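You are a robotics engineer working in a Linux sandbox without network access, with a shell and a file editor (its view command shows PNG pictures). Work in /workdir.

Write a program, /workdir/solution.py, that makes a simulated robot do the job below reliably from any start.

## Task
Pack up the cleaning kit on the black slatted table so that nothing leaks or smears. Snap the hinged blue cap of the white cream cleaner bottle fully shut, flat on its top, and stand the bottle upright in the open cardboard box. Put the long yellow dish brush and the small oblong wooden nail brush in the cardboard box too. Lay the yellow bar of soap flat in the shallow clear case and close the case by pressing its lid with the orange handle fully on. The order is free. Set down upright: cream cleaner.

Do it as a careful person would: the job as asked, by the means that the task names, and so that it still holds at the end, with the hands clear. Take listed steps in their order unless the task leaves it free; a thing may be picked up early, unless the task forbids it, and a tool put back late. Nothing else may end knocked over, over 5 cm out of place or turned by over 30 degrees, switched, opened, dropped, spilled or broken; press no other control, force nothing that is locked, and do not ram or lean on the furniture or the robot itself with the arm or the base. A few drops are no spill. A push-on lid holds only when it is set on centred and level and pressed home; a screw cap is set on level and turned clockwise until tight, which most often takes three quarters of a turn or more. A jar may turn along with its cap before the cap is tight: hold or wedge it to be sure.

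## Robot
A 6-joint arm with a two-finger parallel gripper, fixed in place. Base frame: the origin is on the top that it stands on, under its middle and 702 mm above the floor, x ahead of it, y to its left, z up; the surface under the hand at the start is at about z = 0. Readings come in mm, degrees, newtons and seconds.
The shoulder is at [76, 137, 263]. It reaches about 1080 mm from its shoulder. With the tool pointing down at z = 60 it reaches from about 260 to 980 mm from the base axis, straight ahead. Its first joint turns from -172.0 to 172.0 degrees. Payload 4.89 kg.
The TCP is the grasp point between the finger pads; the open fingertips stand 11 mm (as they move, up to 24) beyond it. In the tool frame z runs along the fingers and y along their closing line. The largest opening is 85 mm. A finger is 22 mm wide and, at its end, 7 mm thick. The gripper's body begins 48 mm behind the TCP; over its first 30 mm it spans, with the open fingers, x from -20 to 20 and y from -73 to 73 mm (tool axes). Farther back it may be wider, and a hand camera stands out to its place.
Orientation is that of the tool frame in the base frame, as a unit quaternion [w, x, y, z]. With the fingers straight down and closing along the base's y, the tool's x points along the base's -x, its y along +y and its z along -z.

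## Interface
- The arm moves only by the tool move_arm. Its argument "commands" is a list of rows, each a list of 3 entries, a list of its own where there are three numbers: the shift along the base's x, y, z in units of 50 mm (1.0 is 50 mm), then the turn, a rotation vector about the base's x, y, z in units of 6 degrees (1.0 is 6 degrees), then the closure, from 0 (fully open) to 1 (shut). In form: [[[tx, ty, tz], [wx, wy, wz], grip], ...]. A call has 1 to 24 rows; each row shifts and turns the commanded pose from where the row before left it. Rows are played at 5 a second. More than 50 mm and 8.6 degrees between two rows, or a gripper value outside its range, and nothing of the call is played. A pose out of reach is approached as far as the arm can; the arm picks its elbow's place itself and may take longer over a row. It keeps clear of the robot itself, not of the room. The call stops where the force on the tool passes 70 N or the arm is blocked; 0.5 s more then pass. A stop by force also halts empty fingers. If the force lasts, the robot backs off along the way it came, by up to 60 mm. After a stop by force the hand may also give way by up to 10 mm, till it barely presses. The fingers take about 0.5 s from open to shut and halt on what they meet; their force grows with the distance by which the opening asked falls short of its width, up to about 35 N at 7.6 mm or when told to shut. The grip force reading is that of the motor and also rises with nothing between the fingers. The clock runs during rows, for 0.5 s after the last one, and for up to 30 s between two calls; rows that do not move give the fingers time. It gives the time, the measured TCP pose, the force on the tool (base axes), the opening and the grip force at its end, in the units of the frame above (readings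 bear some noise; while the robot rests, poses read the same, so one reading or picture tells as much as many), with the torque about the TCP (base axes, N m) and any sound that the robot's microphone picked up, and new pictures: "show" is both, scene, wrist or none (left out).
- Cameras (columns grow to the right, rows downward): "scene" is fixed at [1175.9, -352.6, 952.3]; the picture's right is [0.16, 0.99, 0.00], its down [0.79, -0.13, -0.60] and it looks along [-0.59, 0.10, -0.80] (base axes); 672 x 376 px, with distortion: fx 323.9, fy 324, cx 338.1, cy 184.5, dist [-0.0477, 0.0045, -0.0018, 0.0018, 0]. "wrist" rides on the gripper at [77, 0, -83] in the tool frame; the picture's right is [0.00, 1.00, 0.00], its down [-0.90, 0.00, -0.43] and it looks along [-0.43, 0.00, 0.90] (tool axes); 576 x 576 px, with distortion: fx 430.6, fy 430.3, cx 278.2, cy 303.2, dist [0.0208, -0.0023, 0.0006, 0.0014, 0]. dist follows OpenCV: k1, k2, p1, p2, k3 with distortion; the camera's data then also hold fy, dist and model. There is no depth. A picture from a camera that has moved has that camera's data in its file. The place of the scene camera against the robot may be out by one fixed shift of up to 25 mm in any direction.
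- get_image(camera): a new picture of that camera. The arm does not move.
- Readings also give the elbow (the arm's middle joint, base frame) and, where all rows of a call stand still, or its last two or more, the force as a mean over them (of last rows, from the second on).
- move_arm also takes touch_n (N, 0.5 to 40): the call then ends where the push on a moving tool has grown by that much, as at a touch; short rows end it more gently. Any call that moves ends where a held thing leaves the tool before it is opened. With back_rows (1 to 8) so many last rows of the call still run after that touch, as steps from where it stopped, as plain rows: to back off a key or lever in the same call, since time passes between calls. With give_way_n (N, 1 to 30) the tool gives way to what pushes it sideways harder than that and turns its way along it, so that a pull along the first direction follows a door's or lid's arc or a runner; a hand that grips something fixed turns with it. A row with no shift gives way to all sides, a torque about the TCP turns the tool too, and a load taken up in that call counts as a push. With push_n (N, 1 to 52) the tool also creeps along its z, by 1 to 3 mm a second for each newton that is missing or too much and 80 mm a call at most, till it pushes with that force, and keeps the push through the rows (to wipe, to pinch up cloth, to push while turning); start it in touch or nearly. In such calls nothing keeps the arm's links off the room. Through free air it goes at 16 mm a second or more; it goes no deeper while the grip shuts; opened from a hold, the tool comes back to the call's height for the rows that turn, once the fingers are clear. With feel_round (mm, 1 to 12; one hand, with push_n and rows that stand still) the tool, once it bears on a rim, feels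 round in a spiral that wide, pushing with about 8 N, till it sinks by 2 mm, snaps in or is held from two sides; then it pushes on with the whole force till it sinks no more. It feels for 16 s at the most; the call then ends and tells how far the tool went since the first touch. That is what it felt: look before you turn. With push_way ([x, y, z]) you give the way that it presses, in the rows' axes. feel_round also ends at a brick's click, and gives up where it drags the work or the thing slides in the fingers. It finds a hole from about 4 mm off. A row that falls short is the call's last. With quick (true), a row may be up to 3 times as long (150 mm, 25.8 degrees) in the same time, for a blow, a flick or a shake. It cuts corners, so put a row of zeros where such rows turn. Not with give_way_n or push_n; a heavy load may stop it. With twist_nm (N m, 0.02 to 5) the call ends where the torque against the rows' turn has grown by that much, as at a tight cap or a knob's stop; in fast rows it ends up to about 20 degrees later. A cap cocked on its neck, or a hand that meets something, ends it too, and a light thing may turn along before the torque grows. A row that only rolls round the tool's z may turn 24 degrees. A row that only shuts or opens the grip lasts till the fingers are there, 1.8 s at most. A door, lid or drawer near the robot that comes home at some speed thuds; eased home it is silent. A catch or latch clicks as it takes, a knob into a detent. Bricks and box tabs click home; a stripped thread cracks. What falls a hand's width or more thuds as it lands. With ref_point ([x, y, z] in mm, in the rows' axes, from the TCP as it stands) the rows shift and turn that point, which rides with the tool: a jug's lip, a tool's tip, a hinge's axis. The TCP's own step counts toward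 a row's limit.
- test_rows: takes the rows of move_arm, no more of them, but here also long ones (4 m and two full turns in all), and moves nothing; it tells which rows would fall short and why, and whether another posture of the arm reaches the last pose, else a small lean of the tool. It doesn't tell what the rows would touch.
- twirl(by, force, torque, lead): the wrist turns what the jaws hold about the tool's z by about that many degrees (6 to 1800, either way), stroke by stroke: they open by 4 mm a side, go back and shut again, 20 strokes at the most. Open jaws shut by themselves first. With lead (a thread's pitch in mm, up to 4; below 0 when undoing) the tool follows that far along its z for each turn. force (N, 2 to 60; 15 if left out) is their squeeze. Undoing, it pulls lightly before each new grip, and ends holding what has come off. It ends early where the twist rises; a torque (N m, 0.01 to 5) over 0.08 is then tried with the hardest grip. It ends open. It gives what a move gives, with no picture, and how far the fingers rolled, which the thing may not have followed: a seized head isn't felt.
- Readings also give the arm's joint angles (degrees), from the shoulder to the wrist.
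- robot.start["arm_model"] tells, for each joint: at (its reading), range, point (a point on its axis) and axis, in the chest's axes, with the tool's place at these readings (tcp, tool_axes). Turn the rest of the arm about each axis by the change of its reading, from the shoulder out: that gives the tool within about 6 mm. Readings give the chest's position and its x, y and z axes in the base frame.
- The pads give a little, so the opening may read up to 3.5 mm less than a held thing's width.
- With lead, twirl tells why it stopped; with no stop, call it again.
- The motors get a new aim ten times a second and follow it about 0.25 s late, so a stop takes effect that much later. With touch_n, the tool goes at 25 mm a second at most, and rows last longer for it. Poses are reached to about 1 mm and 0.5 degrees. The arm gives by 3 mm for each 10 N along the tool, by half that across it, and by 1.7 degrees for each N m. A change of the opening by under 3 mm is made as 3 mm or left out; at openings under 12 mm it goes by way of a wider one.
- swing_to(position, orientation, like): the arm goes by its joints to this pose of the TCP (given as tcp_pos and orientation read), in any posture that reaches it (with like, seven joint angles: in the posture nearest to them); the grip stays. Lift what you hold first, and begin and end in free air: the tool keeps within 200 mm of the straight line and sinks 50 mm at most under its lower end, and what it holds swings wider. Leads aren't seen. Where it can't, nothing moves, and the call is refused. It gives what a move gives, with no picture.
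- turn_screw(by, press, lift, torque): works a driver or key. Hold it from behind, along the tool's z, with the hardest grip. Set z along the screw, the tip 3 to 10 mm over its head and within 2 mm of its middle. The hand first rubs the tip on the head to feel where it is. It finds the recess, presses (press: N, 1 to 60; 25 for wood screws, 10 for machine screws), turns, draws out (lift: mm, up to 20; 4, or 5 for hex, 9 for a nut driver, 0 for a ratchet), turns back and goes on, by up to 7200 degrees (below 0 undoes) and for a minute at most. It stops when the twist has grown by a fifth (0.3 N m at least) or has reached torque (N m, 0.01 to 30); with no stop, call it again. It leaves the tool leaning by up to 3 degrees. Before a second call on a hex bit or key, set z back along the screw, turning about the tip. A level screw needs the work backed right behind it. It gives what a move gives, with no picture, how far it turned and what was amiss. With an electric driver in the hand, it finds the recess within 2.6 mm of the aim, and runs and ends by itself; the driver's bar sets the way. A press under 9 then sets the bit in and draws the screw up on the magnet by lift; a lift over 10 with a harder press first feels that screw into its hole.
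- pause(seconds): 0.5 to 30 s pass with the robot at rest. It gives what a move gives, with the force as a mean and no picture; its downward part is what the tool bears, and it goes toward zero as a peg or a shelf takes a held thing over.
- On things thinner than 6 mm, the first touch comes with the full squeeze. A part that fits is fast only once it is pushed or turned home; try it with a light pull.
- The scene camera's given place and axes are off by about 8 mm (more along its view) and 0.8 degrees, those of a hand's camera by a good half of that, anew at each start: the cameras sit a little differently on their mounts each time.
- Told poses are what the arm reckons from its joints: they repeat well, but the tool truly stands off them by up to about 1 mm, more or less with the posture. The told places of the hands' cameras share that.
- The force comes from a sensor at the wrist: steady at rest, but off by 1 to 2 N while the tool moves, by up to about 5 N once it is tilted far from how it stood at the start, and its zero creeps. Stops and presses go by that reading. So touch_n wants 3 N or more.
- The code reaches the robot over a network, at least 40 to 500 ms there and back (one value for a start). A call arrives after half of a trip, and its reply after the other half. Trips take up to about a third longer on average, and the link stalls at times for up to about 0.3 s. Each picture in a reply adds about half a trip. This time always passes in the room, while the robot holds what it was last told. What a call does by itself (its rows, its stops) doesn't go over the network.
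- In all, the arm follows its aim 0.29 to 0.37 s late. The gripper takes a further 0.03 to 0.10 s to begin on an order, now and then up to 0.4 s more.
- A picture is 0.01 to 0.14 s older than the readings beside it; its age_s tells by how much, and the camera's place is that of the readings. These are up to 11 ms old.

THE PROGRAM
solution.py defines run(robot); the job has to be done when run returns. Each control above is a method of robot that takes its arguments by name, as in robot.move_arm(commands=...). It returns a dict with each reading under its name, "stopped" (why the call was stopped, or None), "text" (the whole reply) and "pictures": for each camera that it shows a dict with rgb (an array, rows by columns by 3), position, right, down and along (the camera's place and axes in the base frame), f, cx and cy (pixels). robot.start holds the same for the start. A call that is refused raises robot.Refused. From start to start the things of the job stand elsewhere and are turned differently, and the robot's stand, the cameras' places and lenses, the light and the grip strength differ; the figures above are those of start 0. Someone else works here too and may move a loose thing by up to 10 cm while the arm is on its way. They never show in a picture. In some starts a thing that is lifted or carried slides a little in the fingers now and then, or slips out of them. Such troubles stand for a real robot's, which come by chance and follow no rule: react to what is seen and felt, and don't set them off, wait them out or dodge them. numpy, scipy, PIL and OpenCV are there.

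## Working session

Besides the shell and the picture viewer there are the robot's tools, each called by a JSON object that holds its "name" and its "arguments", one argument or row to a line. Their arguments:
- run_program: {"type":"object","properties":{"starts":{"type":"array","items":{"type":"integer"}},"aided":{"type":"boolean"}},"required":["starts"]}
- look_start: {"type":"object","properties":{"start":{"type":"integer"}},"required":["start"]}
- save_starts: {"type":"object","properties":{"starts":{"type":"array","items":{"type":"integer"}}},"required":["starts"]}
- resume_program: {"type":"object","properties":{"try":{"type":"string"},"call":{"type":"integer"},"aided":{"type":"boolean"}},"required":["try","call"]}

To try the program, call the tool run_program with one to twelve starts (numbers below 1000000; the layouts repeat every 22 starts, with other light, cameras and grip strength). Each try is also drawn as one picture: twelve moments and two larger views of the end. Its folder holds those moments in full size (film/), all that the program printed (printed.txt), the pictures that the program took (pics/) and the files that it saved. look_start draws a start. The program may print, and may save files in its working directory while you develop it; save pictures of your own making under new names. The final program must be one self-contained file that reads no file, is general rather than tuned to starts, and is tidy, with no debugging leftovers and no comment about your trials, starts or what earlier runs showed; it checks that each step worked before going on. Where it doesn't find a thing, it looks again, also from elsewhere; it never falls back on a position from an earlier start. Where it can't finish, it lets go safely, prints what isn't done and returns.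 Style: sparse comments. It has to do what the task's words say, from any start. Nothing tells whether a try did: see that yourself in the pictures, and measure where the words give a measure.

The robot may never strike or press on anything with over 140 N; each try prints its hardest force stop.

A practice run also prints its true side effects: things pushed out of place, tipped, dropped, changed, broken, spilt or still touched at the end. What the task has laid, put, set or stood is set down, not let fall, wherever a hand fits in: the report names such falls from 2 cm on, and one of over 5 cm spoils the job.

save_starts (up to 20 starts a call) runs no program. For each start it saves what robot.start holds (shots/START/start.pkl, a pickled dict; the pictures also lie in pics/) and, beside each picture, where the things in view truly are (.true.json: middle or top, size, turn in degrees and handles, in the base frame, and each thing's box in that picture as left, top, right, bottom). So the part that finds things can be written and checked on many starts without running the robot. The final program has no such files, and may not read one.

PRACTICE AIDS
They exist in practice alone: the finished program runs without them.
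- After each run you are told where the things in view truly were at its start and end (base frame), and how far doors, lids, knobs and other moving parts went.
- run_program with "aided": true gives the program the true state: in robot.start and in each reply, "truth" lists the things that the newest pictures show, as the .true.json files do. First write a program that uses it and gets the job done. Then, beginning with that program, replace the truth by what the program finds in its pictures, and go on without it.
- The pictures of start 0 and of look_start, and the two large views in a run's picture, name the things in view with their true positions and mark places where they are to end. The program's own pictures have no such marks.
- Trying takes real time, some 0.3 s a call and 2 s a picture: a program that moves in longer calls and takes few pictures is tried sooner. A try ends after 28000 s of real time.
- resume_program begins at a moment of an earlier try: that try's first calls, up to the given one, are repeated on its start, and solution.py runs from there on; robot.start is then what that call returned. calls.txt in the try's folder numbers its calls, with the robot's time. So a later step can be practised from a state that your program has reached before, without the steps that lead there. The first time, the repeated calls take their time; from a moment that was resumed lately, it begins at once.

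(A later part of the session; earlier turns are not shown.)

```bash
cd /workdir/w && cat p5.py
```

```text
# ---------------------------------------------------------------- the job

# bearing and distance of the place looked at, the camera's distance from it, the tool's yaw and pitch
SURVEY = [(-62, 440, 590, -150, 22), (-47, 790, 600, -90, 18), (-25, 920, 620, -30, 5), (-3, 880, 640, 0, 5),
          (0, 520, 600, 60, 22), (-18, 500, 520, 110, 15), (-16, 470, 470, 40, 25), (-16, 470, 470, -50, 0),
          (-25, 520, 470, -140, 25)]
WIDER_SURVEY = [(-85, 450, 560, -120, 15), (-65, 720, 560, -65, 15), (-40, 1020, 640, -40, -5), (-15, 1080, 640, -15, -10),
                (15, 850, 600, 15, 10), (30, 480, 560, 30, 22), (-5, 330, 560, 80, 25), (-33, 650, 620, 20, 22)]
TABLE_MIDDLE, TABLE_REACH = (600.0, -220.0), 640.0
STRAY = 290.0       # how far a thing may have rolled
# height of what is looked at, and the camera's distance from it
CLOSE_LOOK = {"box": (100, 400), "bottle": (207, 240), "lid": (14, 330), "soap": (15, 390),
              "dish brush": (20, 390), "nail brush": (25, 390), "case": (34, 330)}


def view_pose(point, distance, yaw, pitch):
    axes, tilt = tool_axes([0, 0, 0, yaw, pitch, 0]), math.radians(CAMERA_TILT)
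    return make_pose(point - axes @ (CAMERA_AT + distance * np.array([-math.sin(tilt), 0, math.cos(tilt)])), yaw, pitch)


def directions(points, origin):
    return (points - origin) / np.linalg.norm(points - origin, axis=-1, keepdims=True)


class Worker:
    """Keeps track of the things, looks for them, and takes and puts them."""

    def __init__(self, robot):
        self.arm, self.eye = Arm(robot), Eye()
        self.known, self.home = {}, {}
        self.hold = None
        self.unsettled = set()      # things that were taken and not yet set down in their places
        self.shunned = []           # where a thing lay, and a grasp that failed there
        self.doubts = []            # what was missed, and where

    def blocks(self, *without):
        without += (self.hold.name,) if self.hold else ()
        return STAND + [b for name, spot in self.known.items() if name not in without for b in blocks_of(name, spot)]

    def hidden(self, *without):
        return [part for name, spot in self.known.items() if name not in without for part in solids_of(name, spot)]

    def balls(self):
        hand = hand_balls(self.arm.opening)
        return np.vstack([hand, self.hold.balls()]) if self.hold else hand

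    def picture(self):
        if self.hold:
            self.known[self.hold.name] = self.hold.spot(self.arm.pose)
        return self.eye.take(self.arm.reply)

    def glance(self):
        self.arm.rest(show="wrist")
        return self.picture()

    def way_to(self, pose, lowest=200.0):
        sag = None
        if self.hold:
            lowest, sag = self.hold.handling.carried + self.hold.point[2], self.hold.handling.sag
        way, room = route(self.arm.pose, pose, self.balls(), self.blocks(), lowest, sag)
        if room < 0:
            raise Setback("there is no free way")
        return way

    def travel(self, *way):
        """Goes through the poses and takes a picture at the last."""
        self.arm.move(*way, speed=32.0 if self.hold else 47.0, rest=1, show="wrist")
        return self.picture()

    def go(self, pose, lowest=200.0):
        return self.travel(*self.way_to(pose, lowest))

    # ---- looking

    def look(self, point, distance, yaw=None, pitch=25.0, lowest=200.0, unlike=()):
        """A picture of the point, from as near the wanted side and slope as the arm can get, and unlike other views."""
        if self.arm.opening < 80:
            self.arm.set_opening(85)
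        yaw = self.arm.pose[3] if yaw is None else yaw
        back = -heading(bearing(np.subtract(point, SHOULDER)))
        options = choices((0, 40, 80, 160), (0, 50, 120), range(-180, 180, 30), sorted({pitch, 25, 15, 5, -5, -15, -25}))
        poses = np.array([view_pose(point + back * b, distance + d, yaw + t, p) for b, d, t, p in options])
        room = clearances(poses, self.balls(), self.blocks()).min(1)
        cost = 0.5 * options[:, 0] + 0.15 * options[:, 1] + np.abs(options[:, 3] - pitch) + 0.5 * np.maximum(60 - room, 0)
        cost += 0.07 * np.abs(options[:, 2]) + 0.03 * np.abs(poses[:, 3] - self.arm.pose[3])
        sights = directions(poses[:, :3] + tool_axes(poses) @ CAMERA_AT, point)
        for view in unlike:
            cost += 300 * np.maximum(0.5 - np.linalg.norm(sights - directions(view.at, point), axis=1), 0)
        if "box" in self.known and lowest < 300:
            line = point + sights[:, None] * np.arange(30, 200, 10)[:, None]
            cost += 70 * (gaps(line, np.zeros(line.shape[1]), walls(self.known["box"], BOX_INSIDE, (315, 195), BOX_TOP)).min(1) < 4)
        cost[(room < 15) | (posture(poses)["slack"] < 6)] = np.inf
        for k in [k for k in np.argsort(cost)[:36:3] if np.isfinite(cost[k])]:
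            way, room = route(self.arm.pose, poses[k], self.balls(), self.blocks(), lowest)
            if room >= 0:
                return self.travel(*way)
        raise Setback("that place cannot be looked at")

    def survey(self, stations):
        views = [self.look(radius * heading(angle), distance, yaw, pitch, lowest=330) for angle, radius, distance, yaw, pitch in stations]
        self.eye.calibrate()
        return views

    def search(self, name, views, centre, reach):
        """The thing, if it stands or lies as usual."""
        floor = floor_under([*centre[:2], 0], self.known) if reach < TABLE_REACH else 0.0
        if name == "box":
            return find_box(views, centre, reach, self.hidden(name))
        if name == "bottle":
            return find_bottle(views, centre, reach, floor)
        if name == "lid":
            return find_lid(views, centre, reach)
        if name == "case":
            return find_case(views, centre, reach, self.hidden(name), self.known.get(name))
        return find_loose(name, views, centre, reach, self.hidden(name, "lid"), floor)

    def search_anyhow(self, name, views, centre, reach):
        spot = find_fallen(name, views, centre, reach, self.hidden(name, "lid"), self.blocks(name)) if name in HANDLING else None
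        return levelled(name, spot, self.known) if spot else self.search(name, views, centre, reach)

    def take_stock(self):
        views = []
        for stations in (SURVEY, WIDER_SURVEY):
            if len(self.known) < len(CLOSE_LOOK):
                views += self.survey(stations)
                self.eye.balance(views[:len(SURVEY)])
                for name in CLOSE_LOOK:
                    spot = self.known.get(name) or self.search(name, views, TABLE_MIDDLE, TABLE_REACH)
                    if spot:
                        self.known[name] = spot
        self.home = dict(self.known)
        self.eye.clutter = find_clutter(views, TABLE_MIDDLE, TABLE_REACH, self.hidden())

    def look_closely(self, name):
        height, distance = CLOSE_LOOK[name]
        for _ in range(3):
            point = self.known[name].point * [1, 1, 0] + height * UP
            spot = self.search(name, [self.look(point, distance)], point, 290)
            if spot is None:
                break
            self.known[name] = spot
            if apart(spot.point, point) < 30:
                return True
        return False

    def look_round(self, name, spot):
        for distance in (440, 600, 440):
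            point = middle_of(name, spot) * [1, 1, 0] + 30 * UP
            views = []
            for _ in range(3):
                views.append(self.look(point, distance + 70 * (name == "bottle"), lowest=270, unlike=views))
            seen = self.search_anyhow(name, views, point, 0.65 * distance)
            if seen and distance < 500 and apart(middle_of(name, seen), point) < 90:
                self.known[name] = seen
                return True
            if not seen and distance > 500:
                break
            spot = seen or spot
        return False

    def find(self, name):
        """Where the thing is now: by a close look, else by looks from all round, else by a survey of the table."""
        last = self.known.get(name)
        if last:
            usual = name not in self.unsettled and last.tilt < 5
            if usual and self.look_closely(name) or self.look_round(name, last):
                return self.known[name]
        for stations in (SURVEY, WIDER_SURVEY):
            views = self.survey(stations)
            spot = self.search(name, views, TABLE_MIDDLE, TABLE_REACH) or last and self.search_anyhow(name, views, last.point, STRAY)
            if spot and self.look_round(name, spot):
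                return self.known[name]
        raise Setback(f"the {name} was not found")

    def still_there(self, name, view, within):
        """The thing as the view shows it, if that is about where it was."""
        spot = self.known[name]
        level = np.vstack(parts_of(name, spot))[:, 2].min()
        now = fit_shape(name, [view], [spot], [p for p in self.hidden(name, "lid") if p[:, 2].max() > level], x=3, y=3, yaw=3)
        slack = 1.6 if name in self.unsettled else 1.0
        # the ends of the dish brush may lie outside the picture
        shift = (now.point - spot.point) @ turned(spot.yaw) * [0.4 if name == "dish brush" else 1, 1, 0]
        near = np.linalg.norm(shift) < within * slack and (name == "bottle" or abs(wrap(now.yaw - spot.yaw)) < 12 * slack)
        return now if near and now.score > 0.4 / slack else None

    def doubt(self, name, where):
        """A setback, unless the thing was missed just so before and has since been found in the same place."""
        if not any(name == other and np.linalg.norm(where - there) < 10 for other, there in self.doubts):
            self.doubts.append((name, where))
            raise Setback(f"the {name} is not where it was")

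    def confirm(self, name, view, within=8.0):
        if not self.still_there(name, view, within):
            self.doubt(name, view.at)

    # ---- taking and putting

    def obstacles(self, name):
        return self.blocks(name, *("case", "soap") * (name == "lid"))

    def grasp(self, name, pose, opening):
        arm = self.arm
        arm.set_opening(opening)
        self.confirm(name, self.go(shifted(pose, HOVER * UP)))
        blocked = arm.feel(shifted(pose, 14 * UP), force=4.0, speed=5.0)
        if not blocked:
            arm.settle(shifted(pose, 14 * UP))
            self.confirm(name, self.glance(), 10.0)
            if arm.feel(shifted(pose, -8 * UP * (name == "lid"))):
                blocked = arm.point[2] > pose[2] + 8
                arm.move(shifted(arm.pose, 1.3 * UP), rest=1)
        if not blocked:
            arm.set_opening(0)
            self.unsettled.add(name)
        if blocked or not self.gripping(name):
            self.shunned.append((self.known[name].point, pose[:3]))
            raise Setback(f"the fingers met something at the {name}" if blocked else f"the grip is {arm.opening:.0f} mm wide")
        arm.loaded = True

    def gripping(self, name):
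        return 0.45 * HANDLING[name].width < self.arm.opening < HANDLING[name].width + 6

    def pick(self, name):
        spot = squared(name, self.known[name])
        if name == "bottle" and spot.tilt > 25:
            way, upright = plan_raising(spot, self.known, self.obstacles(name))
            self.grasp(name, way[0], HANDLING[name].opening)
            self.hold = Hold(name, upright, way[-1])
            self.arm.move(*way[1:], speed=10.0)
        else:
            shunned = [point for place, point in self.shunned if apart(place, self.known[name].point) < 20]
            self.grasp(name, *plan_grasp(name, spot, self.known, self.obstacles(name), shunned))
            self.hold = Hold(name, spot, self.arm.pose)
        self.arm.lift(40)

    def target_moved(self, view):
        """Whether the box, the case or the soap in the case is seen to have been moved."""
        if self.hold.name == "lid":
            return agreement("soap", [view], self.known["soap"], parts_of("lid", self.known["lid"])) < 0.3
        if self.hold.name == "soap":
            return not rim_shows(view, self.known["case"], self.hidden())
        box, hidden = self.known["box"], self.hidden("box")
        now, covered = fit_shape("box", [view], [box], hidden, x=20, y=20), coverage(["box"], [view], hidden)
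        return apart(now.point, box.point) > 25 and covered(now) - covered(box) > 5000

    def held_lid(self, view):
        lid = find_held_lid(view, self.known["lid"], Spot.of(self.arm.point, self.arm.axes))
        if lid.score > 0.6 and max(-lid.roll, abs(lid.pitch)) > 12:
            raise Setback("the lid has tipped in the fingers")
        return lid

    def bring(self):
        """Carries what is held to above its place and returns the tool's pose there."""
        name, handling = self.hold.name, self.hold.handling
        blocks = self.obstacles(name)
        pose, _ = best_place(self.hold, places(name, self.known, blocks), blocks, self.arm.pose)
        if pose is None:
            raise Setback(f"there is no room for the {name}")
        way = self.way_to(shifted(pose, handling.rise * UP))
        if name == "lid":
            # a tipped lid hangs low enough to sweep the case along
            for stage in sampled([self.arm.pose] + way, 60.0)[1:]:
                view = self.travel(stage)
                self.held_lid(view)
        else:
            view = self.travel(*way)
        if self.target_moved(view):
            self.doubt(f"{handling.target} for the {name}", self.known[handling.target].point)
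        return pose

    def lower(self, pose, beyond=18.0):
        """Lowers what is held until it bears; returns how far above the pose that was."""
        force = 6.0 if self.hold.name == "bottle" else 3.0
        if not self.arm.feel(shifted(pose, 16 * UP), force=5.0, speed=5.0) and not self.arm.feel(shifted(pose, -beyond * UP), force=force):
            raise Setback(f"nothing bears the {self.hold.name}")
        return self.arm.point[2] - pose[2]

    def let_go(self, rise):
        name, arm = self.hold.name, self.arm
        spot = self.hold.spot(arm.pose)
        self.known[name] = spot if name == "lid" else Spot(spot.x, spot.y, spot.yaw, floor_under(spot.point, self.known))
        self.hold = None
        arm.release(RELEASE + 2)
        arm.lift(30, speed=8.0)
        arm.lift(rise - 30, speed=25.0, rest=1, show="wrist")
        return self.picture()

    def put_back(self):
        name, home = self.hold.name, self.home[self.hold.name]
        pose, above = self.hold.pose(home), 50 * UP
        if name == "lid":
            # it may hang on edge: it goes high and is laid down at a slant, so as to end handle up
            above = home.axes @ [0, 45, 135]
            self.arm.lift(max(pose[2] + above[2] - self.arm.point[2], 1))
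        self.go(drawn_in(shifted(pose, above)))
        self.lower(pose, pose[2])
        self.let_go(HOVER)

    def put_down(self):
        self.lower(at_height(self.arm.pose, self.hold.point[2]), self.hold.point[2])
        self.let_go(HOVER)

    def recover(self):
        """Sets down what is held, notes what has fallen, and takes the hand clear."""
        arm = self.arm
        for way_out in (self.put_back, self.put_back, self.put_down):
            with contextlib.suppress(Setback):
                arm.rest(3)
                if self.hold and self.gripping(self.hold.name):
                    way_out()
        if self.hold:
            spot = self.hold.spot(arm.pose)
            self.known[self.hold.name] = Spot(spot.x, spot.y, spot.yaw)
            self.hold = None
        with contextlib.suppress(Setback):
            arm.release(RELEASE)
            arm.lift(max(300 - arm.point[2], 10), speed=25.0)


class Job(Worker):
    def __init__(self, robot):
        super().__init__(robot)
        self.done = set()
        self.cap_height = None
        self.idle_push = 0.0

    def pack(self, name):
        self.find(HANDLING[name].target)
        spot = self.find(name)
        if name not in self.unsettled and not floor_under(spot.point, self.known):
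            self.home[name] = spot
        if in_place(name, self.known):
            if name not in self.unsettled:
                return
            # what fell into its place gets one try at being set down properly
            self.unsettled.discard(name)
        self.pick(name)
        high = self.lower(self.bring())
        if high > (45 if name.endswith("brush") else 14):
            raise Setback(f"the {name} came to bear {high:.0f} mm too high")
        view = self.let_go(160.0 if name.endswith("brush") else HOVER)
        self.unsettled.discard(name)
        # unless its back is up, the nail brush cannot be told from the cardboard
        if name != "nail brush" or abs(spot.roll) < 45:
            self.known[name] = self.still_there(name, view, 20.0) or self.find(name)
        if not in_place(name, self.known):
            raise Setback(f"the {name} is not in its place")

    def plan_shutting(self, spot):
        """The closed fingers' way behind the flip lid and over it to above the cap's front."""
        hinge, ahead = spot.placed([-HINGE, 0, CAP_TOP]), heading(spot.yaw)

        def behind(swing):
            c, s, _ = heading(swing)
            return hinge + ahead * (34 * c - FLIP_THICKNESS * s - 7) + UP * (34 * s + FLIP_THICKNESS * c + 24)

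        if spot.swing > 0:
            first = min(max(spot.swing, 50), 110)
            points = [behind(first) - ahead * (15 + max(spot.swing - 110, 0) * 0.7)]
            points += [behind(swing) for swing in np.linspace(first, 12, 9)] + [hinge + 24 * ahead + 42 * UP]
        else:
            points = [spot.placed([0, 0, CAP_TOP + height]) for height in (52, 42)]
        points.insert(0, points[0] + 60 * UP)
        ways = [np.array([[*point, *make_pose(points[0], spot.yaw + turn, lean)[3:]] for point in points])
                for lean in (0, -10, 10, -20, 20) for turn in (-90, 90)]
        ways = [w for w in ways if clearances(w, hand_balls(0), self.blocks("bottle")).min() > 5 and posture(w)["slack"].min() > 5]
        if not ways:
            raise Setback("the cap is out of reach")
        return min(ways, key=lambda w: 30 * abs(w[0, 4]) + abs(w[0, 3] - self.arm.pose[3]))

    def shut_cap(self):
        arm, spot = self.arm, self.find("bottle")
        if spot.tilt > 5 or "bottle" in self.done and not in_place("bottle", self.known):
            self.done.discard("bottle")
            self.pack("bottle")
            spot = self.find("bottle")
        way = self.plan_shutting(spot)
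        arm.set_opening(0)
        self.confirm("bottle", self.go(way[0]), 6.0)
        if arm.feel(way[1], speed=4.0):
            raise Setback("the fingers met something beside the cap")
        self.confirm("bottle", self.glance(), 6.0)
        arm.sounds = ""
        arm.move(*way[2:], speed=5.0, rest=1)
        self.known["bottle"] = replace(spot, swing=0.0)
        if not arm.feel(shifted(way[-1], -16 * UP), speed=1.0):
            raise Setback("the cap was not under the fingers")

        def height():
            return arm.point[2] - spot.z - CAP_TOP - fingertip(0) * abs(arm.axes[2, 2]) - 11 * abs(arm.axes[2, 0])

        if self.cap_height is None or height() > self.cap_height + 1:
            arm.press()
        shut, level = arm.snapped() or height() < FLIP_THICKNESS + 1.5, height()
        arm.lift(60)
        if not shut or self.find("bottle").swing > 0:
            raise Setback("the cap did not snap shut")
        self.cap_height = level

    def seat_lid(self, pose, aim):
        """Sets the lid down with its middle on the aim and presses it; tells whether it holds."""
        arm = self.arm
        arm.sounds = ""
        for _ in range(3):
            pose = shifted(pose, (aim - self.hold.spot(pose).point) * [1, 1, 0])
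            above = at_height(pose, min(arm.point[2], pose[2] + 20))
            if not arm.feel(at_height(pose, arm.point[2]), above, force=5.0, speed=5.0):
                arm.settle(above)
                if not arm.feel(shifted(pose, -14 * UP), speed=1.0):
                    raise Setback("nothing bears the lid")
            seen = self.held_lid(self.glance())
            if arm.snapped() or seen.score < 0.6 or apart(seen.point, aim) < 1.5:
                break
            self.hold = Hold("lid", replace(self.known["lid"], x=seen.x, y=seen.y, yaw=seen.yaw), arm.pose)
            arm.lift(8, speed=4.0)
        if arm.point[2] > pose[2] + 12:
            raise Setback("the lid does not come down on the case")
        arm.press()
        if arm.snapped():
            return True
        seated = arm.pose
        arm.lift(8, speed=2.0)
        laden = arm.push() < self.idle_push - 2.5
        return laden and arm.feel(shifted(seated, -6 * UP), speed=1.0)

    def fold_handle(self, lid):
        """Rolls the lid's raised handle down under the closed fingers."""
        arm = self.arm
        bar = lid.placed([turned(0, 0, -swing) @ [0, -BAR, 0] for swing in np.linspace(lid.swing, 0, 8)])
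        poses = np.array([make_pose(bar[0] + 52 * UP, lid.yaw + turn) for turn in (-90, 90)])
        pose = poses[clearances(poses, hand_balls(0), self.obstacles("lid")).min(1).argmax()]
        arm.set_opening(0)
        self.confirm("lid", self.go(pose))
        if not arm.feel(shifted(pose, -34 * UP), speed=1.5):
            raise Setback("the handle was not under the fingers")
        arm.move(*[shifted(arm.pose, point - bar[0]) for point in bar[1:]], speed=4.0)
        arm.lift(60)

    def measure_case(self):
        """Makes sure that the soap lies in the case, and takes the case's place from two opposite views."""
        self.eye.calibrate()
        case = self.find("case")
        self.find("soap")
        if not in_place("soap", self.known):
            self.done.discard("soap")
            raise Setback("the soap does not lie in the case")
        other = self.look(case.placed([0, 0, CASE_TOP]), CLOSE_LOOK["case"][1], self.arm.pose[3] + 180)
        again = self.search("case", [other], case.point, 290) or case
        self.known["case"] = Spot((case.x + again.x) / 2, (case.y + again.y) / 2, case.yaw + wrap(again.yaw - case.yaw, 180) / 2)

    def close_case(self):
        if "lid" not in self.unsettled or self.find("lid").z < PIVOT_ON_TABLE + 6:
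            self.measure_case()
        lid = self.find("lid")
        if lid.swing > 14:
            self.fold_handle(lid)
            lid = self.find("lid")
        if lid.swing > 30:
            raise Setback("the lid's handle stands up")
        if "lid" not in self.unsettled:
            self.home["lid"] = lid
        self.idle_push = self.arm.push()
        self.pick("lid")
        pose, case = self.bring(), self.known["case"]
        if not any(self.seat_lid(pose, case.placed([x, y, 0])) for x, y in ((0, 0), (0, 3), (0, -3), (3, 0), (-3, 0))):
            raise Setback("the lid did not snap on")
        self.let_go(HOVER)

    def work(self):
        steps = {"cap": ("shutting the cap", self.shut_cap),
                 "nail brush": ("packing the nail brush", lambda: self.pack("nail brush")),
                 "dish brush": ("packing the dish brush", lambda: self.pack("dish brush")),
                 "bottle": ("standing the bottle in the box", lambda: self.pack("bottle")),
                 "soap": ("laying the soap in the case", lambda: self.pack("soap")),
                 "lid": ("closing the case", self.close_case),
                 "check": ("making sure of the packed bottle and its cap", self.shut_cap)}
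        for round_ in range(5):
            # once the bottle stands in the box, the hand has little room there
            brushes = {"nail brush", "dish brush"} if round_ < 2 else set()
            first = {"bottle": {"cap"} | brushes, "lid": {"soap"}, "check": {"bottle"}}
            for (name, (words, step)), _ in itertools.product(steps.items(), range(3)):
                if name not in self.done and first.get(name, set()) <= self.done:
                    try:
                        step()
                        self.done.add(name)
                    except Setback as setback:
                        print(f"Setback in {words}: {setback}")
                        self.recover()
        return [words for name, (words, _) in steps.items() if name not in self.done]


def run(robot):
    job = Job(robot)
    for _ in range(3):
        try:
            job.take_stock()
            break
        except Setback as setback:
            print(f"Setback in looking over the table: {setback}")
            job.recover()
    left = job.work()
    job.recover()
    print("Not done: " + "; ".join(left) if left else "The cleaning kit is packed.")
```

{"name": "run_program", "arguments": {
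  "starts": [74,75,81,84,44,63,64,65]
}}

```text
start 74: the program ran to its end; ended at 472 s after 194 calls; force stops 0; side effects: none; picture: runs/028_start74/film.png
truly, at the start (base frame, mm): cream cleaner flip lid middle [389.0, 5.0, 224.0], turned to 110.0 degrees (shut 0.0, open 150.0); cream cleaner middle [393.0, -25.0, 103.0], turned 7.0 degrees; carton top [763.0, -19.0, 6.0], turned 128.0 degrees; dish brush middle [165.0, -373.0, 20.0], turned 141.0 degrees; dispatch carton middle [764.0, -16.0, 65.0], turned 128.0 degrees; nail brush middle [356.0, -281.0, 17.0], turned 54.0 degrees; bar of soap middle [496.0, -174.0, 15.0], turned 72.0 degrees; clear case top [672.0, -318.0, 4.0], turned -45.0 degrees; clear case middle [672.0, -318.0, 17.0], turned -45.0 degrees
truly, at the end (base frame, mm): cream cleaner flip lid middle [703.0, -18.0, 216.0], turned to -0.0 degrees (shut 0.0, open 150.0); cream cleaner middle [703.0, -17.0, 109.0], turned -52.0 degrees; carton top [763.0, -19.0, 6.0], turned 128.0 degrees; dish brush middle [777.0, 6.0, 26.0], turned 136.0 degrees; dispatch carton middle [764.0, -16.0, 65.0], turned 128.0 degrees; nail brush middle [793.0, -94.0, 23.0], turned -29.0 degrees; bar of soap middle [670.0, -318.0, 19.0], turned 105.0 degrees; clear case middle [671.0, -317.0, 17.0], turned -45.0 degrees; clear case lid middle [669.0, -318.0, 35.0], turned -45.0 degrees; case handle middle [658.0, -330.0, 43.0], turned to 0.5 degrees (shut 0.0, open 180.0)
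truly, parts that move: cream cleaner flip lid turns from 0 (shut) to 150 (open) degrees: 110 at the start, -0 to 110 on the way, -0 at the end; case handle turns from 0 (shut) to 180 (open) degrees: -0 at the start, -0 to 0.7 on the way, 0.5 at the end
The cleaning kit is packed.

start 75: the program ran to its end; ended at 563 s after 203 calls; force stops 0; side effects: none; picture: runs/028_start75/film.png
truly, at the start (base frame, mm): cream cleaner flip lid middle [570.0, -40.0, 224.0], turned to 110.0 degrees (shut 0.0, open 150.0); cream cleaner middle [598.0, -29.0, 103.0], turned 111.0 degrees; carton top [806.0, -155.0, 6.0], turned -45.0 degrees; dish brush middle [181.0, -376.0, 20.0], turned 82.0 degrees; dispatch carton middle [806.0, -159.0, 65.0], turned -45.0 degrees; nail brush middle [450.0, -377.0, 17.0], turned 140.0 degrees; bar of soap middle [448.0, -203.0, 15.0], turned -39.0 degrees; clear case top [679.0, -332.0, 4.0], turned -43.0 degrees; clear case middle [679.0, -332.0, 17.0], turned -43.0 degrees; flat brush middle [340.0, -14.0, 13.0], turned 34.0 degrees; flat brush sleeve middle [338.0, -15.0, 8.0]; laundry brush middle [363.0, 96.0, 36.0], turned 50.0 degrees; laundry brush sleeve middle [362.0, 94.0, 16.0]
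truly, at the end (base frame, mm): cream cleaner flip lid middle [739.0, -155.0, 216.0], turned to -0.0 degrees (shut 0.0, open 150.0); cream cleaner middle [738.0, -155.0, 109.0], turned 142.0 degrees; carton top [802.0, -159.0, 6.0], turned -44.0 degrees; dish brush middle [825.0, -127.0, 26.0], turned 139.0 degrees; dispatch carton middle [802.0, -162.0, 65.0], turned -44.0 degrees; nail brush middle [824.0, -227.0, 23.0], turned -180.0 degrees; bar of soap middle [680.0, -331.0, 19.0], turned -13.0 degrees; clear case top [679.0, -332.0, 4.0], turned -43.0 degrees; clear case middle [679.0, -332.0, 17.0], turned -43.0 degrees; clear case lid middle [678.0, -333.0, 35.0], turned -43.0 degrees; case handle middle [667.0, -345.0, 43.0], turned to 0.2 degrees (shut 0.0, open 180.0); utensil crock middle [1047.0, -311.0, 80.0], turned -45.0 degrees
truly, parts that move: cream cleaner flip lid turns from 0 (shut) to 150 (open) degrees: 110 at the start, -0 to 110 on the way, -0 at the end; case handle turns from 0 (shut) to 180 (open) degrees: -0 at the start, -0 to 0.5 on the way, 0.2 at the end
Setback in packing the nail brush: it slipped out of the fingers
The cleaning kit is packed.

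start 81: the program ran to its end; ended at 436 s after 182 calls; force stops 0; side effects: none; picture: runs/028_start81/film.png
truly, at the start (base frame, mm): cream cleaner flip lid middle [441.0, 42.0, 224.0], turned to 110.0 degrees (shut 0.0, open 150.0); cream cleaner middle [436.0, 12.0, 103.0], turned -9.0 degrees; carton top [758.0, 20.0, 6.0], turned -44.0 degrees; dish brush middle [225.0, -250.0, 20.0], turned 176.0 degrees; dispatch carton middle [758.0, 17.0, 65.0], turned -44.0 degrees; nail brush middle [336.0, -418.0, 17.0], turned -78.0 degrees; bar of soap middle [390.0, -136.0, 15.0], turned 157.0 degrees; clear case top [688.0, -300.0, 4.0], turned 126.0 degrees; clear case middle [688.0, -300.0, 17.0], turned 126.0 degrees
truly, at the end (base frame, mm): cream cleaner flip lid middle [697.0, 10.0, 216.0], turned to -0.0 degrees (shut 0.0, open 150.0); cream cleaner middle [697.0, 11.0, 109.0], turned -44.0 degrees; carton top [758.0, 20.0, 6.0], turned -44.0 degrees; dish brush middle [777.0, 39.0, 26.0], turned 144.0 degrees; dispatch carton middle [758.0, 17.0, 65.0], turned -44.0 degrees; nail brush middle [799.0, -50.0, 23.0], turned -21.0 degrees; bar of soap middle [687.0, -301.0, 19.0], turned 156.0 degrees; clear case top [688.0, -301.0, 4.0], turned 126.0 degrees; clear case middle [688.0, -301.0, 17.0], turned 126.0 degrees; clear case lid middle [686.0, -302.0, 35.0], turned -54.0 degrees; case handle middle [674.0, -311.0, 43.0], turned to 0.6 degrees (shut 0.0, open 180.0)
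truly, parts that move: cream cleaner flip lid turns from 0 (shut) to 150 (open) degrees: 110 at the start, -0 to 110 on the way, -0 at the end; case handle turns from 0 (shut) to 180 (open) degrees: -0 at the start, -0 to 0.7 on the way, 0.6 at the end
The cleaning kit is packed.

start 84: the program ran to its end; ended at 444 s after 179 calls; force stops 0; side effects: none; picture: runs/028_start84/film.png
truly, at the start (base frame, mm): cream cleaner flip lid middle [546.0, 49.0, 224.0], turned to 110.0 degrees (shut 0.0, open 150.0); cream cleaner middle [576.0, 46.0, 103.0], turned 84.0 degrees; carton top [806.0, -85.0, 6.0], turned -45.0 degrees; dish brush middle [184.0, -246.0, 20.0], turned -133.0 degrees; dispatch carton middle [806.0, -88.0, 65.0], turned -45.0 degrees; nail brush middle [279.0, -320.0, 17.0], turned -101.0 degrees; bar of soap middle [411.0, -221.0, 15.0], turned 63.0 degrees; clear case top [672.0, -318.0, 4.0], turned -45.0 degrees; clear case middle [672.0, -318.0, 17.0], turned -45.0 degrees
truly, at the end (base frame, mm): cream cleaner flip lid middle [713.0, -59.0, 216.0], turned to -0.0 degrees (shut 0.0, open 150.0); cream cleaner middle [712.0, -59.0, 109.0], turned 126.0 degrees; carton top [806.0, -84.0, 6.0], turned -45.0 degrees; dish brush middle [830.0, -61.0, 26.0], turned 142.0 degrees; dispatch carton middle [806.0, -88.0, 65.0], turned -45.0 degrees; nail brush middle [844.0, -158.0, 23.0], turned -22.0 degrees; bar of soap middle [673.0, -318.0, 19.0], turned 105.0 degrees; clear case top [672.0, -319.0, 4.0], turned -45.0 degrees; clear case middle [672.0, -319.0, 17.0], turned -45.0 degrees; clear case lid middle [670.0, -321.0, 35.0], turned -45.0 degrees; case handle middle [659.0, -332.0, 43.0],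 turned to 2.3 degrees (shut 0.0, open 180.0)
truly, parts that move: cream cleaner flip lid turns from 0 (shut) to 150 (open) degrees: 110 at the start, -0 to 110 on the way, -0 at the end; case handle turns from 0 (shut) to 180 (open) degrees: -0 at the start, -0 to 13.3 on the way, 2.3 at the end
The cleaning kit is packed.

start 44: the program ran to its end; ended at 426 s after 184 calls; force stops 0; side effects: none; picture: runs/028_start44/film.png
truly, at the start (base frame, mm): cream cleaner flip lid middle [532.0, 24.0, 224.0], turned to 110.0 degrees (shut 0.0, open 150.0); cream cleaner middle [549.0, 49.0, 103.0], turned 145.0 degrees; carton top [820.0, -50.0, 6.0], turned 125.0 degrees; dish brush middle [187.0, -303.0, 20.0], turned 16.0 degrees; dispatch carton middle [821.0, -47.0, 65.0], turned 125.0 degrees; nail brush middle [522.0, -141.0, 17.0], turned -102.0 degrees; bar of soap middle [438.0, -217.0, 15.0], turned 94.0 degrees; clear case top [652.0, -345.0, 4.0], turned 140.0 degrees; clear case middle [652.0, -345.0, 17.0], turned 140.0 degrees; shoe brush sleeve middle [498.0, 248.0, 12.0]; laundry brush middle [363.0, 167.0, 36.0], turned 50.0 degrees; ladle sleeve middle [334.0, 231.0, 9.0]; laundry brush sleeve middle [362.0, 165.0, 16.0]; laundry brush middle [364.0, 169.0, 12.0], turned 47.0 degrees
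truly, at the end (base frame, mm): cream cleaner flip lid middle [753.0, -39.0, 216.0], turned to -0.0 degrees (shut 0.0, open 150.0); cream cleaner middle [753.0, -39.0, 109.0], turned 129.0 degrees; carton top [820.0, -50.0, 6.0], turned 125.0 degrees; dish brush middle [833.0, -30.0, 26.0], turned -43.0 degrees; dispatch carton middle [821.0, -47.0, 65.0], turned 125.0 degrees; nail brush middle [845.0, -128.0, 23.0], turned -33.0 degrees; bar of soap middle [651.0, -345.0, 19.0], turned 110.0 degrees; clear case top [652.0, -346.0, 4.0], turned 140.0 degrees; clear case middle [652.0, -346.0, 17.0], turned 140.0 degrees; utensil crock middle [1047.0, -240.0, 80.0], turned -45.0 degrees; clear case lid middle [651.0, -348.0, 35.0], turned -40.0 degrees; case handle middle [641.0, -360.0, 43.0], turned to 0.4 degrees (shut 0.0, open 180.0)
truly, parts that move: cream cleaner flip lid turns from 0 (shut) to 150 (open) degrees: 110 at the start, 0 to 110 on the way, -0 at the end; case handle turns from 0 (shut) to 180 (open) degrees: -0 at the start, -0 to 0.4 on the way, 0.4 at the end
The cleaning kit is packed.

start 63: the program ran to its end; ended at 506 s after 185 calls; force stops 0; side effects: none; picture: runs/028_start63/film.png
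truly, at the start (base frame, mm): cream cleaner flip lid middle [692.0, -4.0, 224.0], turned to 110.0 degrees (shut 0.0, open 150.0); cream cleaner middle [680.0, -32.0, 103.0], turned -22.0 degrees; dish brush middle [321.0, -294.0, 20.0], turned 124.0 degrees; dispatch carton middle [947.0, -159.0, 65.0], turned -45.0 degrees; nail brush middle [709.0, -258.0, 17.0], turned -30.0 degrees; bar of soap middle [506.0, -323.0, 15.0], turned 106.0 degrees; clear case top [853.0, -428.0, 4.0], turned 118.0 degrees; clear case middle [853.0, -428.0, 17.0], turned 118.0 degrees
truly, at the end (base frame, mm): cream cleaner flip lid middle [863.0, -137.0, 216.0], turned to -0.0 degrees (shut 0.0, open 150.0); cream cleaner middle [863.0, -137.0, 109.0], turned -53.0 degrees; carton top [948.0, -155.0, 6.0], turned -45.0 degrees; dish brush middle [979.0, -131.0, 26.0], turned 137.0 degrees; dispatch carton middle [947.0, -158.0, 65.0], turned -45.0 degrees; nail brush middle [983.0, -230.0, 23.0], turned -22.0 degrees; bar of soap middle [850.0, -429.0, 19.0], turned 86.0 degrees; clear case top [852.0, -430.0, 4.0], turned 117.0 degrees; clear case middle [852.0, -430.0, 17.0], turned 117.0 degrees; clear case lid middle [850.0, -431.0, 35.0], turned -62.0 degrees; case handle middle [836.0, -438.0, 43.0], turned to 0.3 degrees (shut 0.0, open 180.0)
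truly, parts that move: cream cleaner flip lid turns from 0 (shut) to 150 (open) degrees: 110 at the start, 0 to 110 on the way, -0 at the end; case handle turns from 0 (shut) to 180 (open) degrees: -0 at the start, -0 to 0.5 on the way, 0.3 at the end
The cleaning kit is packed.

start 64: the program ran to its end; ended at 409 s after 178 calls; force stops 0; side effects: none; picture: runs/028_start64/film.png
truly, at the start (base frame, mm): cream cleaner flip lid middle [449.0, -73.0, 224.0], turned to 110.0 degrees (shut 0.0, open 150.0); cream cleaner middle [425.0, -92.0, 103.0], turned -51.0 degrees; carton top [767.0, 9.0, 6.0], turned 151.0 degrees; dish brush middle [279.0, -339.0, 20.0], turned -24.0 degrees; dispatch carton middle [766.0, 12.0, 65.0], turned 151.0 degrees; nail brush middle [472.0, -382.0, 17.0], turned 144.0 degrees; bar of soap middle [368.0, -212.0, 15.0], turned -45.0 degrees; clear case top [620.0, -295.0, 4.0], turned -49.0 degrees; clear case middle [620.0, -295.0, 17.0], turned -49.0 degrees
truly, at the end (base frame, mm): cream cleaner flip lid middle [715.0, -9.0, 216.0], turned to -0.0 degrees (shut 0.0, open 150.0); cream cleaner middle [715.0, -9.0, 109.0], turned -26.0 degrees; carton top [767.0, 9.0, 6.0], turned 151.0 degrees; dish brush middle [766.0, 36.0, 26.0], turned -17.0 degrees; dispatch carton middle [766.0, 12.0, 65.0], turned 151.0 degrees; nail brush middle [823.0, -52.0, 23.0], turned 173.0 degrees; bar of soap middle [620.0, -295.0, 19.0], turned -19.0 degrees; clear case top [620.0, -295.0, 4.0], turned -49.0 degrees; clear case middle [620.0, -295.0, 17.0], turned -49.0 degrees; clear case lid middle [619.0, -296.0, 35.0], turned -49.0 degrees; case handle middle [607.0, -307.0, 43.0], turned to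 0.4 degrees (shut 0.0, open 180.0)
truly, parts that move: cream cleaner flip lid turns from 0 (shut) to 150 (open) degrees: 110 at the start, -0 to 110 on the way, -0 at the end; case handle turns from 0 (shut) to 180 (open) degrees: -0 at the start, -0 to 0.7 on the way, 0.4 at the end
The cleaning kit is packed.

start 65: the program ran to its end; ended at 490 s after 207 calls; force stops 0; side effects: none; picture: runs/028_start65/film.png
truly, at the start (base frame, mm): cream cleaner flip lid middle [576.0, -10.0, 224.0], turned to 110.0 degrees (shut 0.0, open 150.0); cream cleaner middle [586.0, 19.0, 103.0], turned 161.0 degrees; carton top [821.0, -99.0, 6.0], turned -40.0 degrees; dish brush middle [220.0, -357.0, 20.0], turned 142.0 degrees; dispatch carton middle [821.0, -103.0, 65.0], turned -40.0 degrees; nail brush middle [455.0, -208.0, 17.0], turned -35.0 degrees; bar of soap middle [352.0, -293.0, 15.0], turned 106.0 degrees; clear case top [706.0, -380.0, 4.0], turned 133.0 degrees; clear case middle [706.0, -380.0, 17.0], turned 133.0 degrees
truly, at the end (base frame, mm): cream cleaner flip lid middle [760.0, -96.0, 216.0], turned to -0.0 degrees (shut 0.0, open 150.0); cream cleaner middle [760.0, -96.0, 109.0], turned 175.0 degrees; carton top [821.0, -99.0, 6.0], turned -40.0 degrees; dish brush middle [844.0, -70.0, 26.0], turned 149.0 degrees; dispatch carton middle [821.0, -103.0, 65.0], turned -40.0 degrees; nail brush middle [866.0, -168.0, 23.0], turned -18.0 degrees; bar of soap middle [704.0, -381.0, 19.0], turned 103.0 degrees; clear case top [705.0, -381.0, 4.0], turned 133.0 degrees; clear case middle [705.0, -381.0, 17.0], turned 133.0 degrees; clear case lid middle [704.0, -382.0, 35.0], turned -47.0 degrees; case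 handle middle [693.0, -394.0, 43.0], turned to 0.5 degrees (shut 0.0, open 180.0)
truly, parts that move: cream cleaner flip lid turns from 0 (shut) to 150 (open) degrees: 110 at the start, -0 to 110 on the way, -0 at the end; case handle turns from 0 (shut) to 180 (open) degrees: -0 at the start, -0 to 0.6 on the way, 0.5 at the end
Setback in packing the dish brush: the dish brush is not where it was
The cleaning kit is packed.
```

View /workdir/runs/028_start75/film.png

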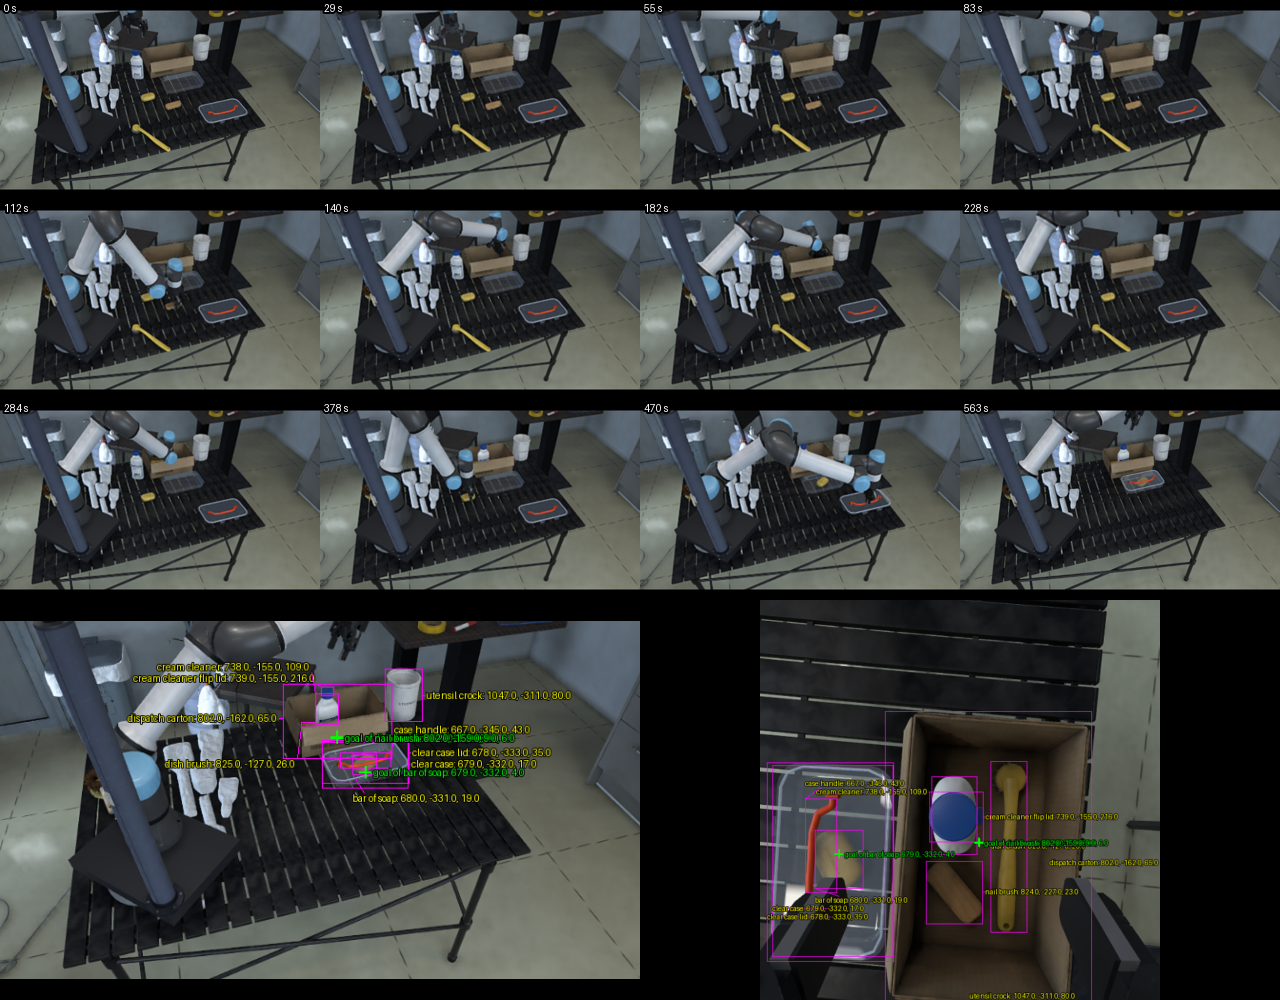

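```bash
cd /workdir/w && cat sm.sh; cat dev.py | head -80; ./sm.sh 028 160 6
```

```text
#!/bin/bash
# summary of noteworthy lines of the runs matching $1
for d in /workdir/runs/$1*; do echo "== $(basename $d)"; grep -E "!!|moved [a-z]|heard: thud|MOVED|False|None|anyhow|fold|put_back|left the tool" $d/dev.txt | grep -v "target_moved no" | grep -vE "!! #[0-9]+ (pick|pack|close_case) " | cut -c1-${2:-170} | head -${3:-14}; done


# ================= development hooks
import pickle, time as _time, os as _os, zlib as _zlib
np.set_printoptions(precision=1, suppress=True, linewidth=200)
_T, _LOG, _OUT = {}, [], open('dev.txt', 'w')
_N = {'soap': 'bar of soap', 'bottle': 'cream cleaner', 'box': 'dispatch carton', 'case': 'clear case', 'lid': 'clear case lid'}
def _p(*a): print(*a, file=_OUT, flush=True)
def _s(s): return 'None' if s is None else '(%.1f %.1f %.1f y%.1f p%.0f r%.0f sw%.0f s%.2f)' % (s.x, s.y, s.z, s.yaw, s.pitch, s.roll, s.swing, s.score)
def _t(n):
    t = _T.get(_N.get(n, n))
    if not t: return ''
    return 'T%s y%s t%s' % (t['centre'], t.get('yaw'), t.get('tilt')) + (' piv%s h%s' % (_T['case handle']['pivot'], _T['case handle']['now']) if n == 'lid' and 'case handle' in _T else '') + (' cap%s' % _T['cream cleaner flip lid']['now'] if n == 'bottle' and 'cream cleaner flip lid' in _T else '')
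def _e(n, s):
    t = _T.get(_N.get(n, n))
    if not t or s is None: return ''
    return 'err%s' % (s.placed([0, 0, {'soap': 15, 'nail brush': 17, 'dish brush': 20, 'bottle': 103, 'box': 65, 'case': 17, 'lid': -7}[n]]) - t['centre'])
_calls = [0]
_read = Arm.read
def _r(self, reply):
    _read(self, reply); _calls[0] += 1
    for t in reply.get('truth') or []:
        if 'centre' in t:
            o = _T.get(t['name'])
            if o and ('brush' not in t['name'] or t['name'] in ('nail brush', 'dish brush')) and 'handle' not in t['name'] and 'flip' not in t['name'] and np.linalg.norm(np.subtract(o['centre'], t['centre'])) > 3 and not (_J and _J[0].hold and _N.get(_J[0].hold.name, _J[0].hold.name) == t['name']):
                _p('      moved', t['name'], o['centre'], '->', t['centre'], o.get('yaw'), t.get('yaw'), 't', t.get('tilt'), 'tcp', self.point)
            _T[t['name']] = t
    heard = [l for l in reply['text'].split('\n') if l.startswith('heard')]
    if heard or (reply['stopped'] and 'changed' not in reply['stopped']): _p('      #%d' % (_calls[0] - 1), heard, (reply['stopped'] or '')[:60], self.point, 'open', self.opening)
Arm.read = _r
_J = []
def _wrap(cls, name, fmt):
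    f = getattr(cls, name)
    def g(self, *a, **k):
        if cls is not Arm and not _J: _J.append(self)
        try: r = f(self, *a, **k)
        except Setback as e:
            _p('  !! #%d' % (_calls[0] - 1), name, [x for x in a if isinstance(x, str)], e); raise
        m = fmt(self, r, *a)
        if m: _p('#%d t%.0f' % (_calls[0] - 1, (self if cls is Arm else self.arm).reply['time_s']), name, m)
        return r
    setattr(cls, name, g)
_wrap(Worker, 'take_stock', lambda s, r: str(s.eye.mount) + ' ' + ' '.join('%s %.2f' % (n, v.score) for n, v in s.known.items()))
_wrap(Worker, 'search', lambda s, r, n, v, *a: len(v) < 2 and '%s %s %s %s' % (n, _s(r), _e(n, r), _t(n) if r is None else ''))
_wrap(Worker, 'search_anyhow', lambda s, r, n, v, *a: '%s %s %s %s' % (n, _s(r), _e(n, r), _t(n)))
_fs = fit_shape; _last = [None]
def fit_shape(*a, **k): _last[0] = _fs(*a, **k); return _last[0]
_wrap(Worker, 'still_there', lambda s, r, n, *a: '%s %s d=%s dyaw %.1f s%.2f %s' % (n, bool(r), s.known[n].local(_last[0].point)[:2], wrap(_last[0].yaw - s.known[n].yaw), _last[0].score, _e(n, s.known[n])))
_wrap(Worker, 'grasp', lambda s, r, n, p, o: '%s open %.1f pose %s local %s' % (n, s.arm.opening, s.arm.pose, s.known[n].local(s.arm.point)))
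_wrap(Worker, 'pick', lambda s, r, n: '')
_wrap(Worker, 'bring', lambda s, r: '%s held %s %s' % (r, _e(s.hold.name, s.known[s.hold.name]), _t(s.hold.name)))
_wrap(Worker, 'target_moved', lambda s, r, v: ('MOVED' if r else 'no') + (' %.2f' % agreement('soap', [v], s.known['soap'], parts_of('lid', s.known['lid'])) if s.hold.name == 'lid' else ''))
_wrap(Worker, 'lower', lambda s, r, *a: '%.1f' % r)
_wrap(Worker, 'put_back', lambda s, r, *a: 'ok')
_wrap(Job, 'pack', lambda s, r, n: '%s DONE %s' % (n, _t(n)))
_wrap(Job, 'shut_cap', lambda s, r: 'DONE height %.1f %s' % (s.cap_height, _t('bottle')))
_wrap(Job, 'seat_lid', lambda s, r, p, aim: '%s aim %s %s case %s' % (r, aim[:2], _t('lid'), _t('case')))
_wrap(Job, 'fold_handle', lambda s, r, *a: _t('lid'))
_wrap(Job, 'close_case', lambda s, r: 'DONE %s' % _t('lid'))
_wrap(Arm, 'press', lambda s, r, *a: 'snapped %s z %.1f' % (s.snapped(), s.point[2]))
_fh = find_held_lid
def find_held_lid(v, spot, tool):
    r = _fh(v, spot, tool); (tool.z < 80 or r.roll < -8 or r.score < 0.85) and _p('   held lid', _s(r), 'off', (r.point - spot.point)[:2], 'tcp z %.1f' % tool.z, _t('lid')); return r
_pic = Worker.picture
def _picture(self):
    v = _pic(self); r = dict(self.arm.reply); c = dict(r['pictures']['wrist']); c['rgb'] = cv2.imencode('.png', c['rgb'])[1]
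    r['pictures'] = {'wrist': c}; r.pop('wrist', None)
    r.update(call=_calls[0] - 1, T=dict(_T), known={n: dict(vars(s)) for n, s in self.known.items()}, held=self.hold and self.hold.name, mount=self.eye.mount.copy(), gain=self.eye.gain.copy())
    _LOG.append(r); return v
Worker.picture = _picture
_run = run
def run(robot):
    t = _time.process_time()
    try: _run(robot)
    finally:
        [pickle.dump(_LOG[k:k + 60], open('log%s.pkl' % (k // 60 or ''), 'wb')) for k in range(0, len(_LOG), 60)]; _p('cpu %.0f pictures %d' % (_time.process_time() - t, len(_LOG)))
== 028_start44
== 028_start63
== 028_start64
== 028_start65
#62 t172 still_there dish brush False d=[105.4 -78.3] dyaw 8.2 s0.51 
  !! #62 grasp ['dish brush'] the dish brush is not where it was
== 028_start74
== 028_start75
      #43 [] stopped in row 24: the held thing left the tool; the command [ 845.3 -226.5  104.4] open 0.0
  !! #43 lower [] it slipped out of the fingers
#53 t168 search_anyhow nail brush (826.6 -254.9 6.0 y170.6 p0 r0 sw0 s0.91)  
== 028_start81
== 028_start84
```

```bash
cd /workdir/w && cat ed.py && for f in p1 p2 p3 p4 p5; do awk -v f=$f 'length>130{print f":"NR": "length}' $f.py; done; grep -n "#" p[1-5].py | grep -v -- "----" | cut -c1-170
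```

```text
def sub(f, a, b):
    s=open(f).read(); assert s.count(a)==1,(f,a,s.count(a)); open(f,'w').write(s.replace(a,b))
def between(f, a, b, new):
    s=open(f).read(); i=s.index(a); j=s.index(b,i+1) if b else len(s); open(f,'w').write(s[:i]+new+s[j:])
p1:49: 135
p1:206: 134
p3:28: 133
p3:84: 135
p3:175: 133
p3:297: 131
p3:299: 150
p4:21: 131
p4:23: 134
p4:27: 142
p4:132: 131
p4:208: 133
p5:92: 132
p5:101: 138
p5:171: 133
p5:275: 139
p5:367: 131
p2.py:4:# hue from, hue to, least saturation, least chroma
p2.py:62:            # close up, the wood is seen at a glancing angle and looks pale
p2.py:170:            # the slats look alike, and their false matches make false minima
p3.py:8:# level of the outline, its length, width, share of its rectangle and narrowest part that counts
p3.py:72:# The bottle's yaw points from its hinge across the cap, the dish brush's to its head.
p3.py:73:# The lid's origin lies between the pivots of its handle, whose bar is on the -y side.
p3.py:88:# pitch, roll and height with which a fallen thing may rest on the table; pitches and rolls with which it may lean
p4.py:11:    width: float        # where it is gripped
p4.py:13:    grips: list         # offset along it, height of the pads, and what speaks against that grip
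p4.py:14:    carried: float      # least height on the way
p4.py:15:    rise: float         # height over its place at which it arrives
p4.py:16:    sag: float          # allowance for its sliding in the fingers
p5.py:4:# bearing and distance of the place looked at, the camera's distance from it, the tool's yaw and pitch
p5.py:11:STRAY = 290.0       # how far a thing may have rolled
p5.py:12:# height of what is looked at, and the camera's distance from it
p5.py:33:        self.unsettled = set()      # things that were taken and not yet set down in their places
p5.py:34:        self.shunned = []           # where a thing lay, and a grasp that failed there
p5.py:35:        self.doubts = []            # what was missed, and where
p5.py:182:        # the ends of the dish brush may lie outside the picture
p5.py:262:            # a tipped lid hangs low enough to sweep the case along
p5.py:293:            # it may hang on edge: it goes high and is laid down at a slant, so as to end handle up
p5.py:336:            # what fell into its place gets one try at being set down properly
p5.py:344:        # unless its back is up, the nail brush cannot be told from the cardboard
p5.py:479:            # once the bottle stands in the box, the hand has little room there
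```

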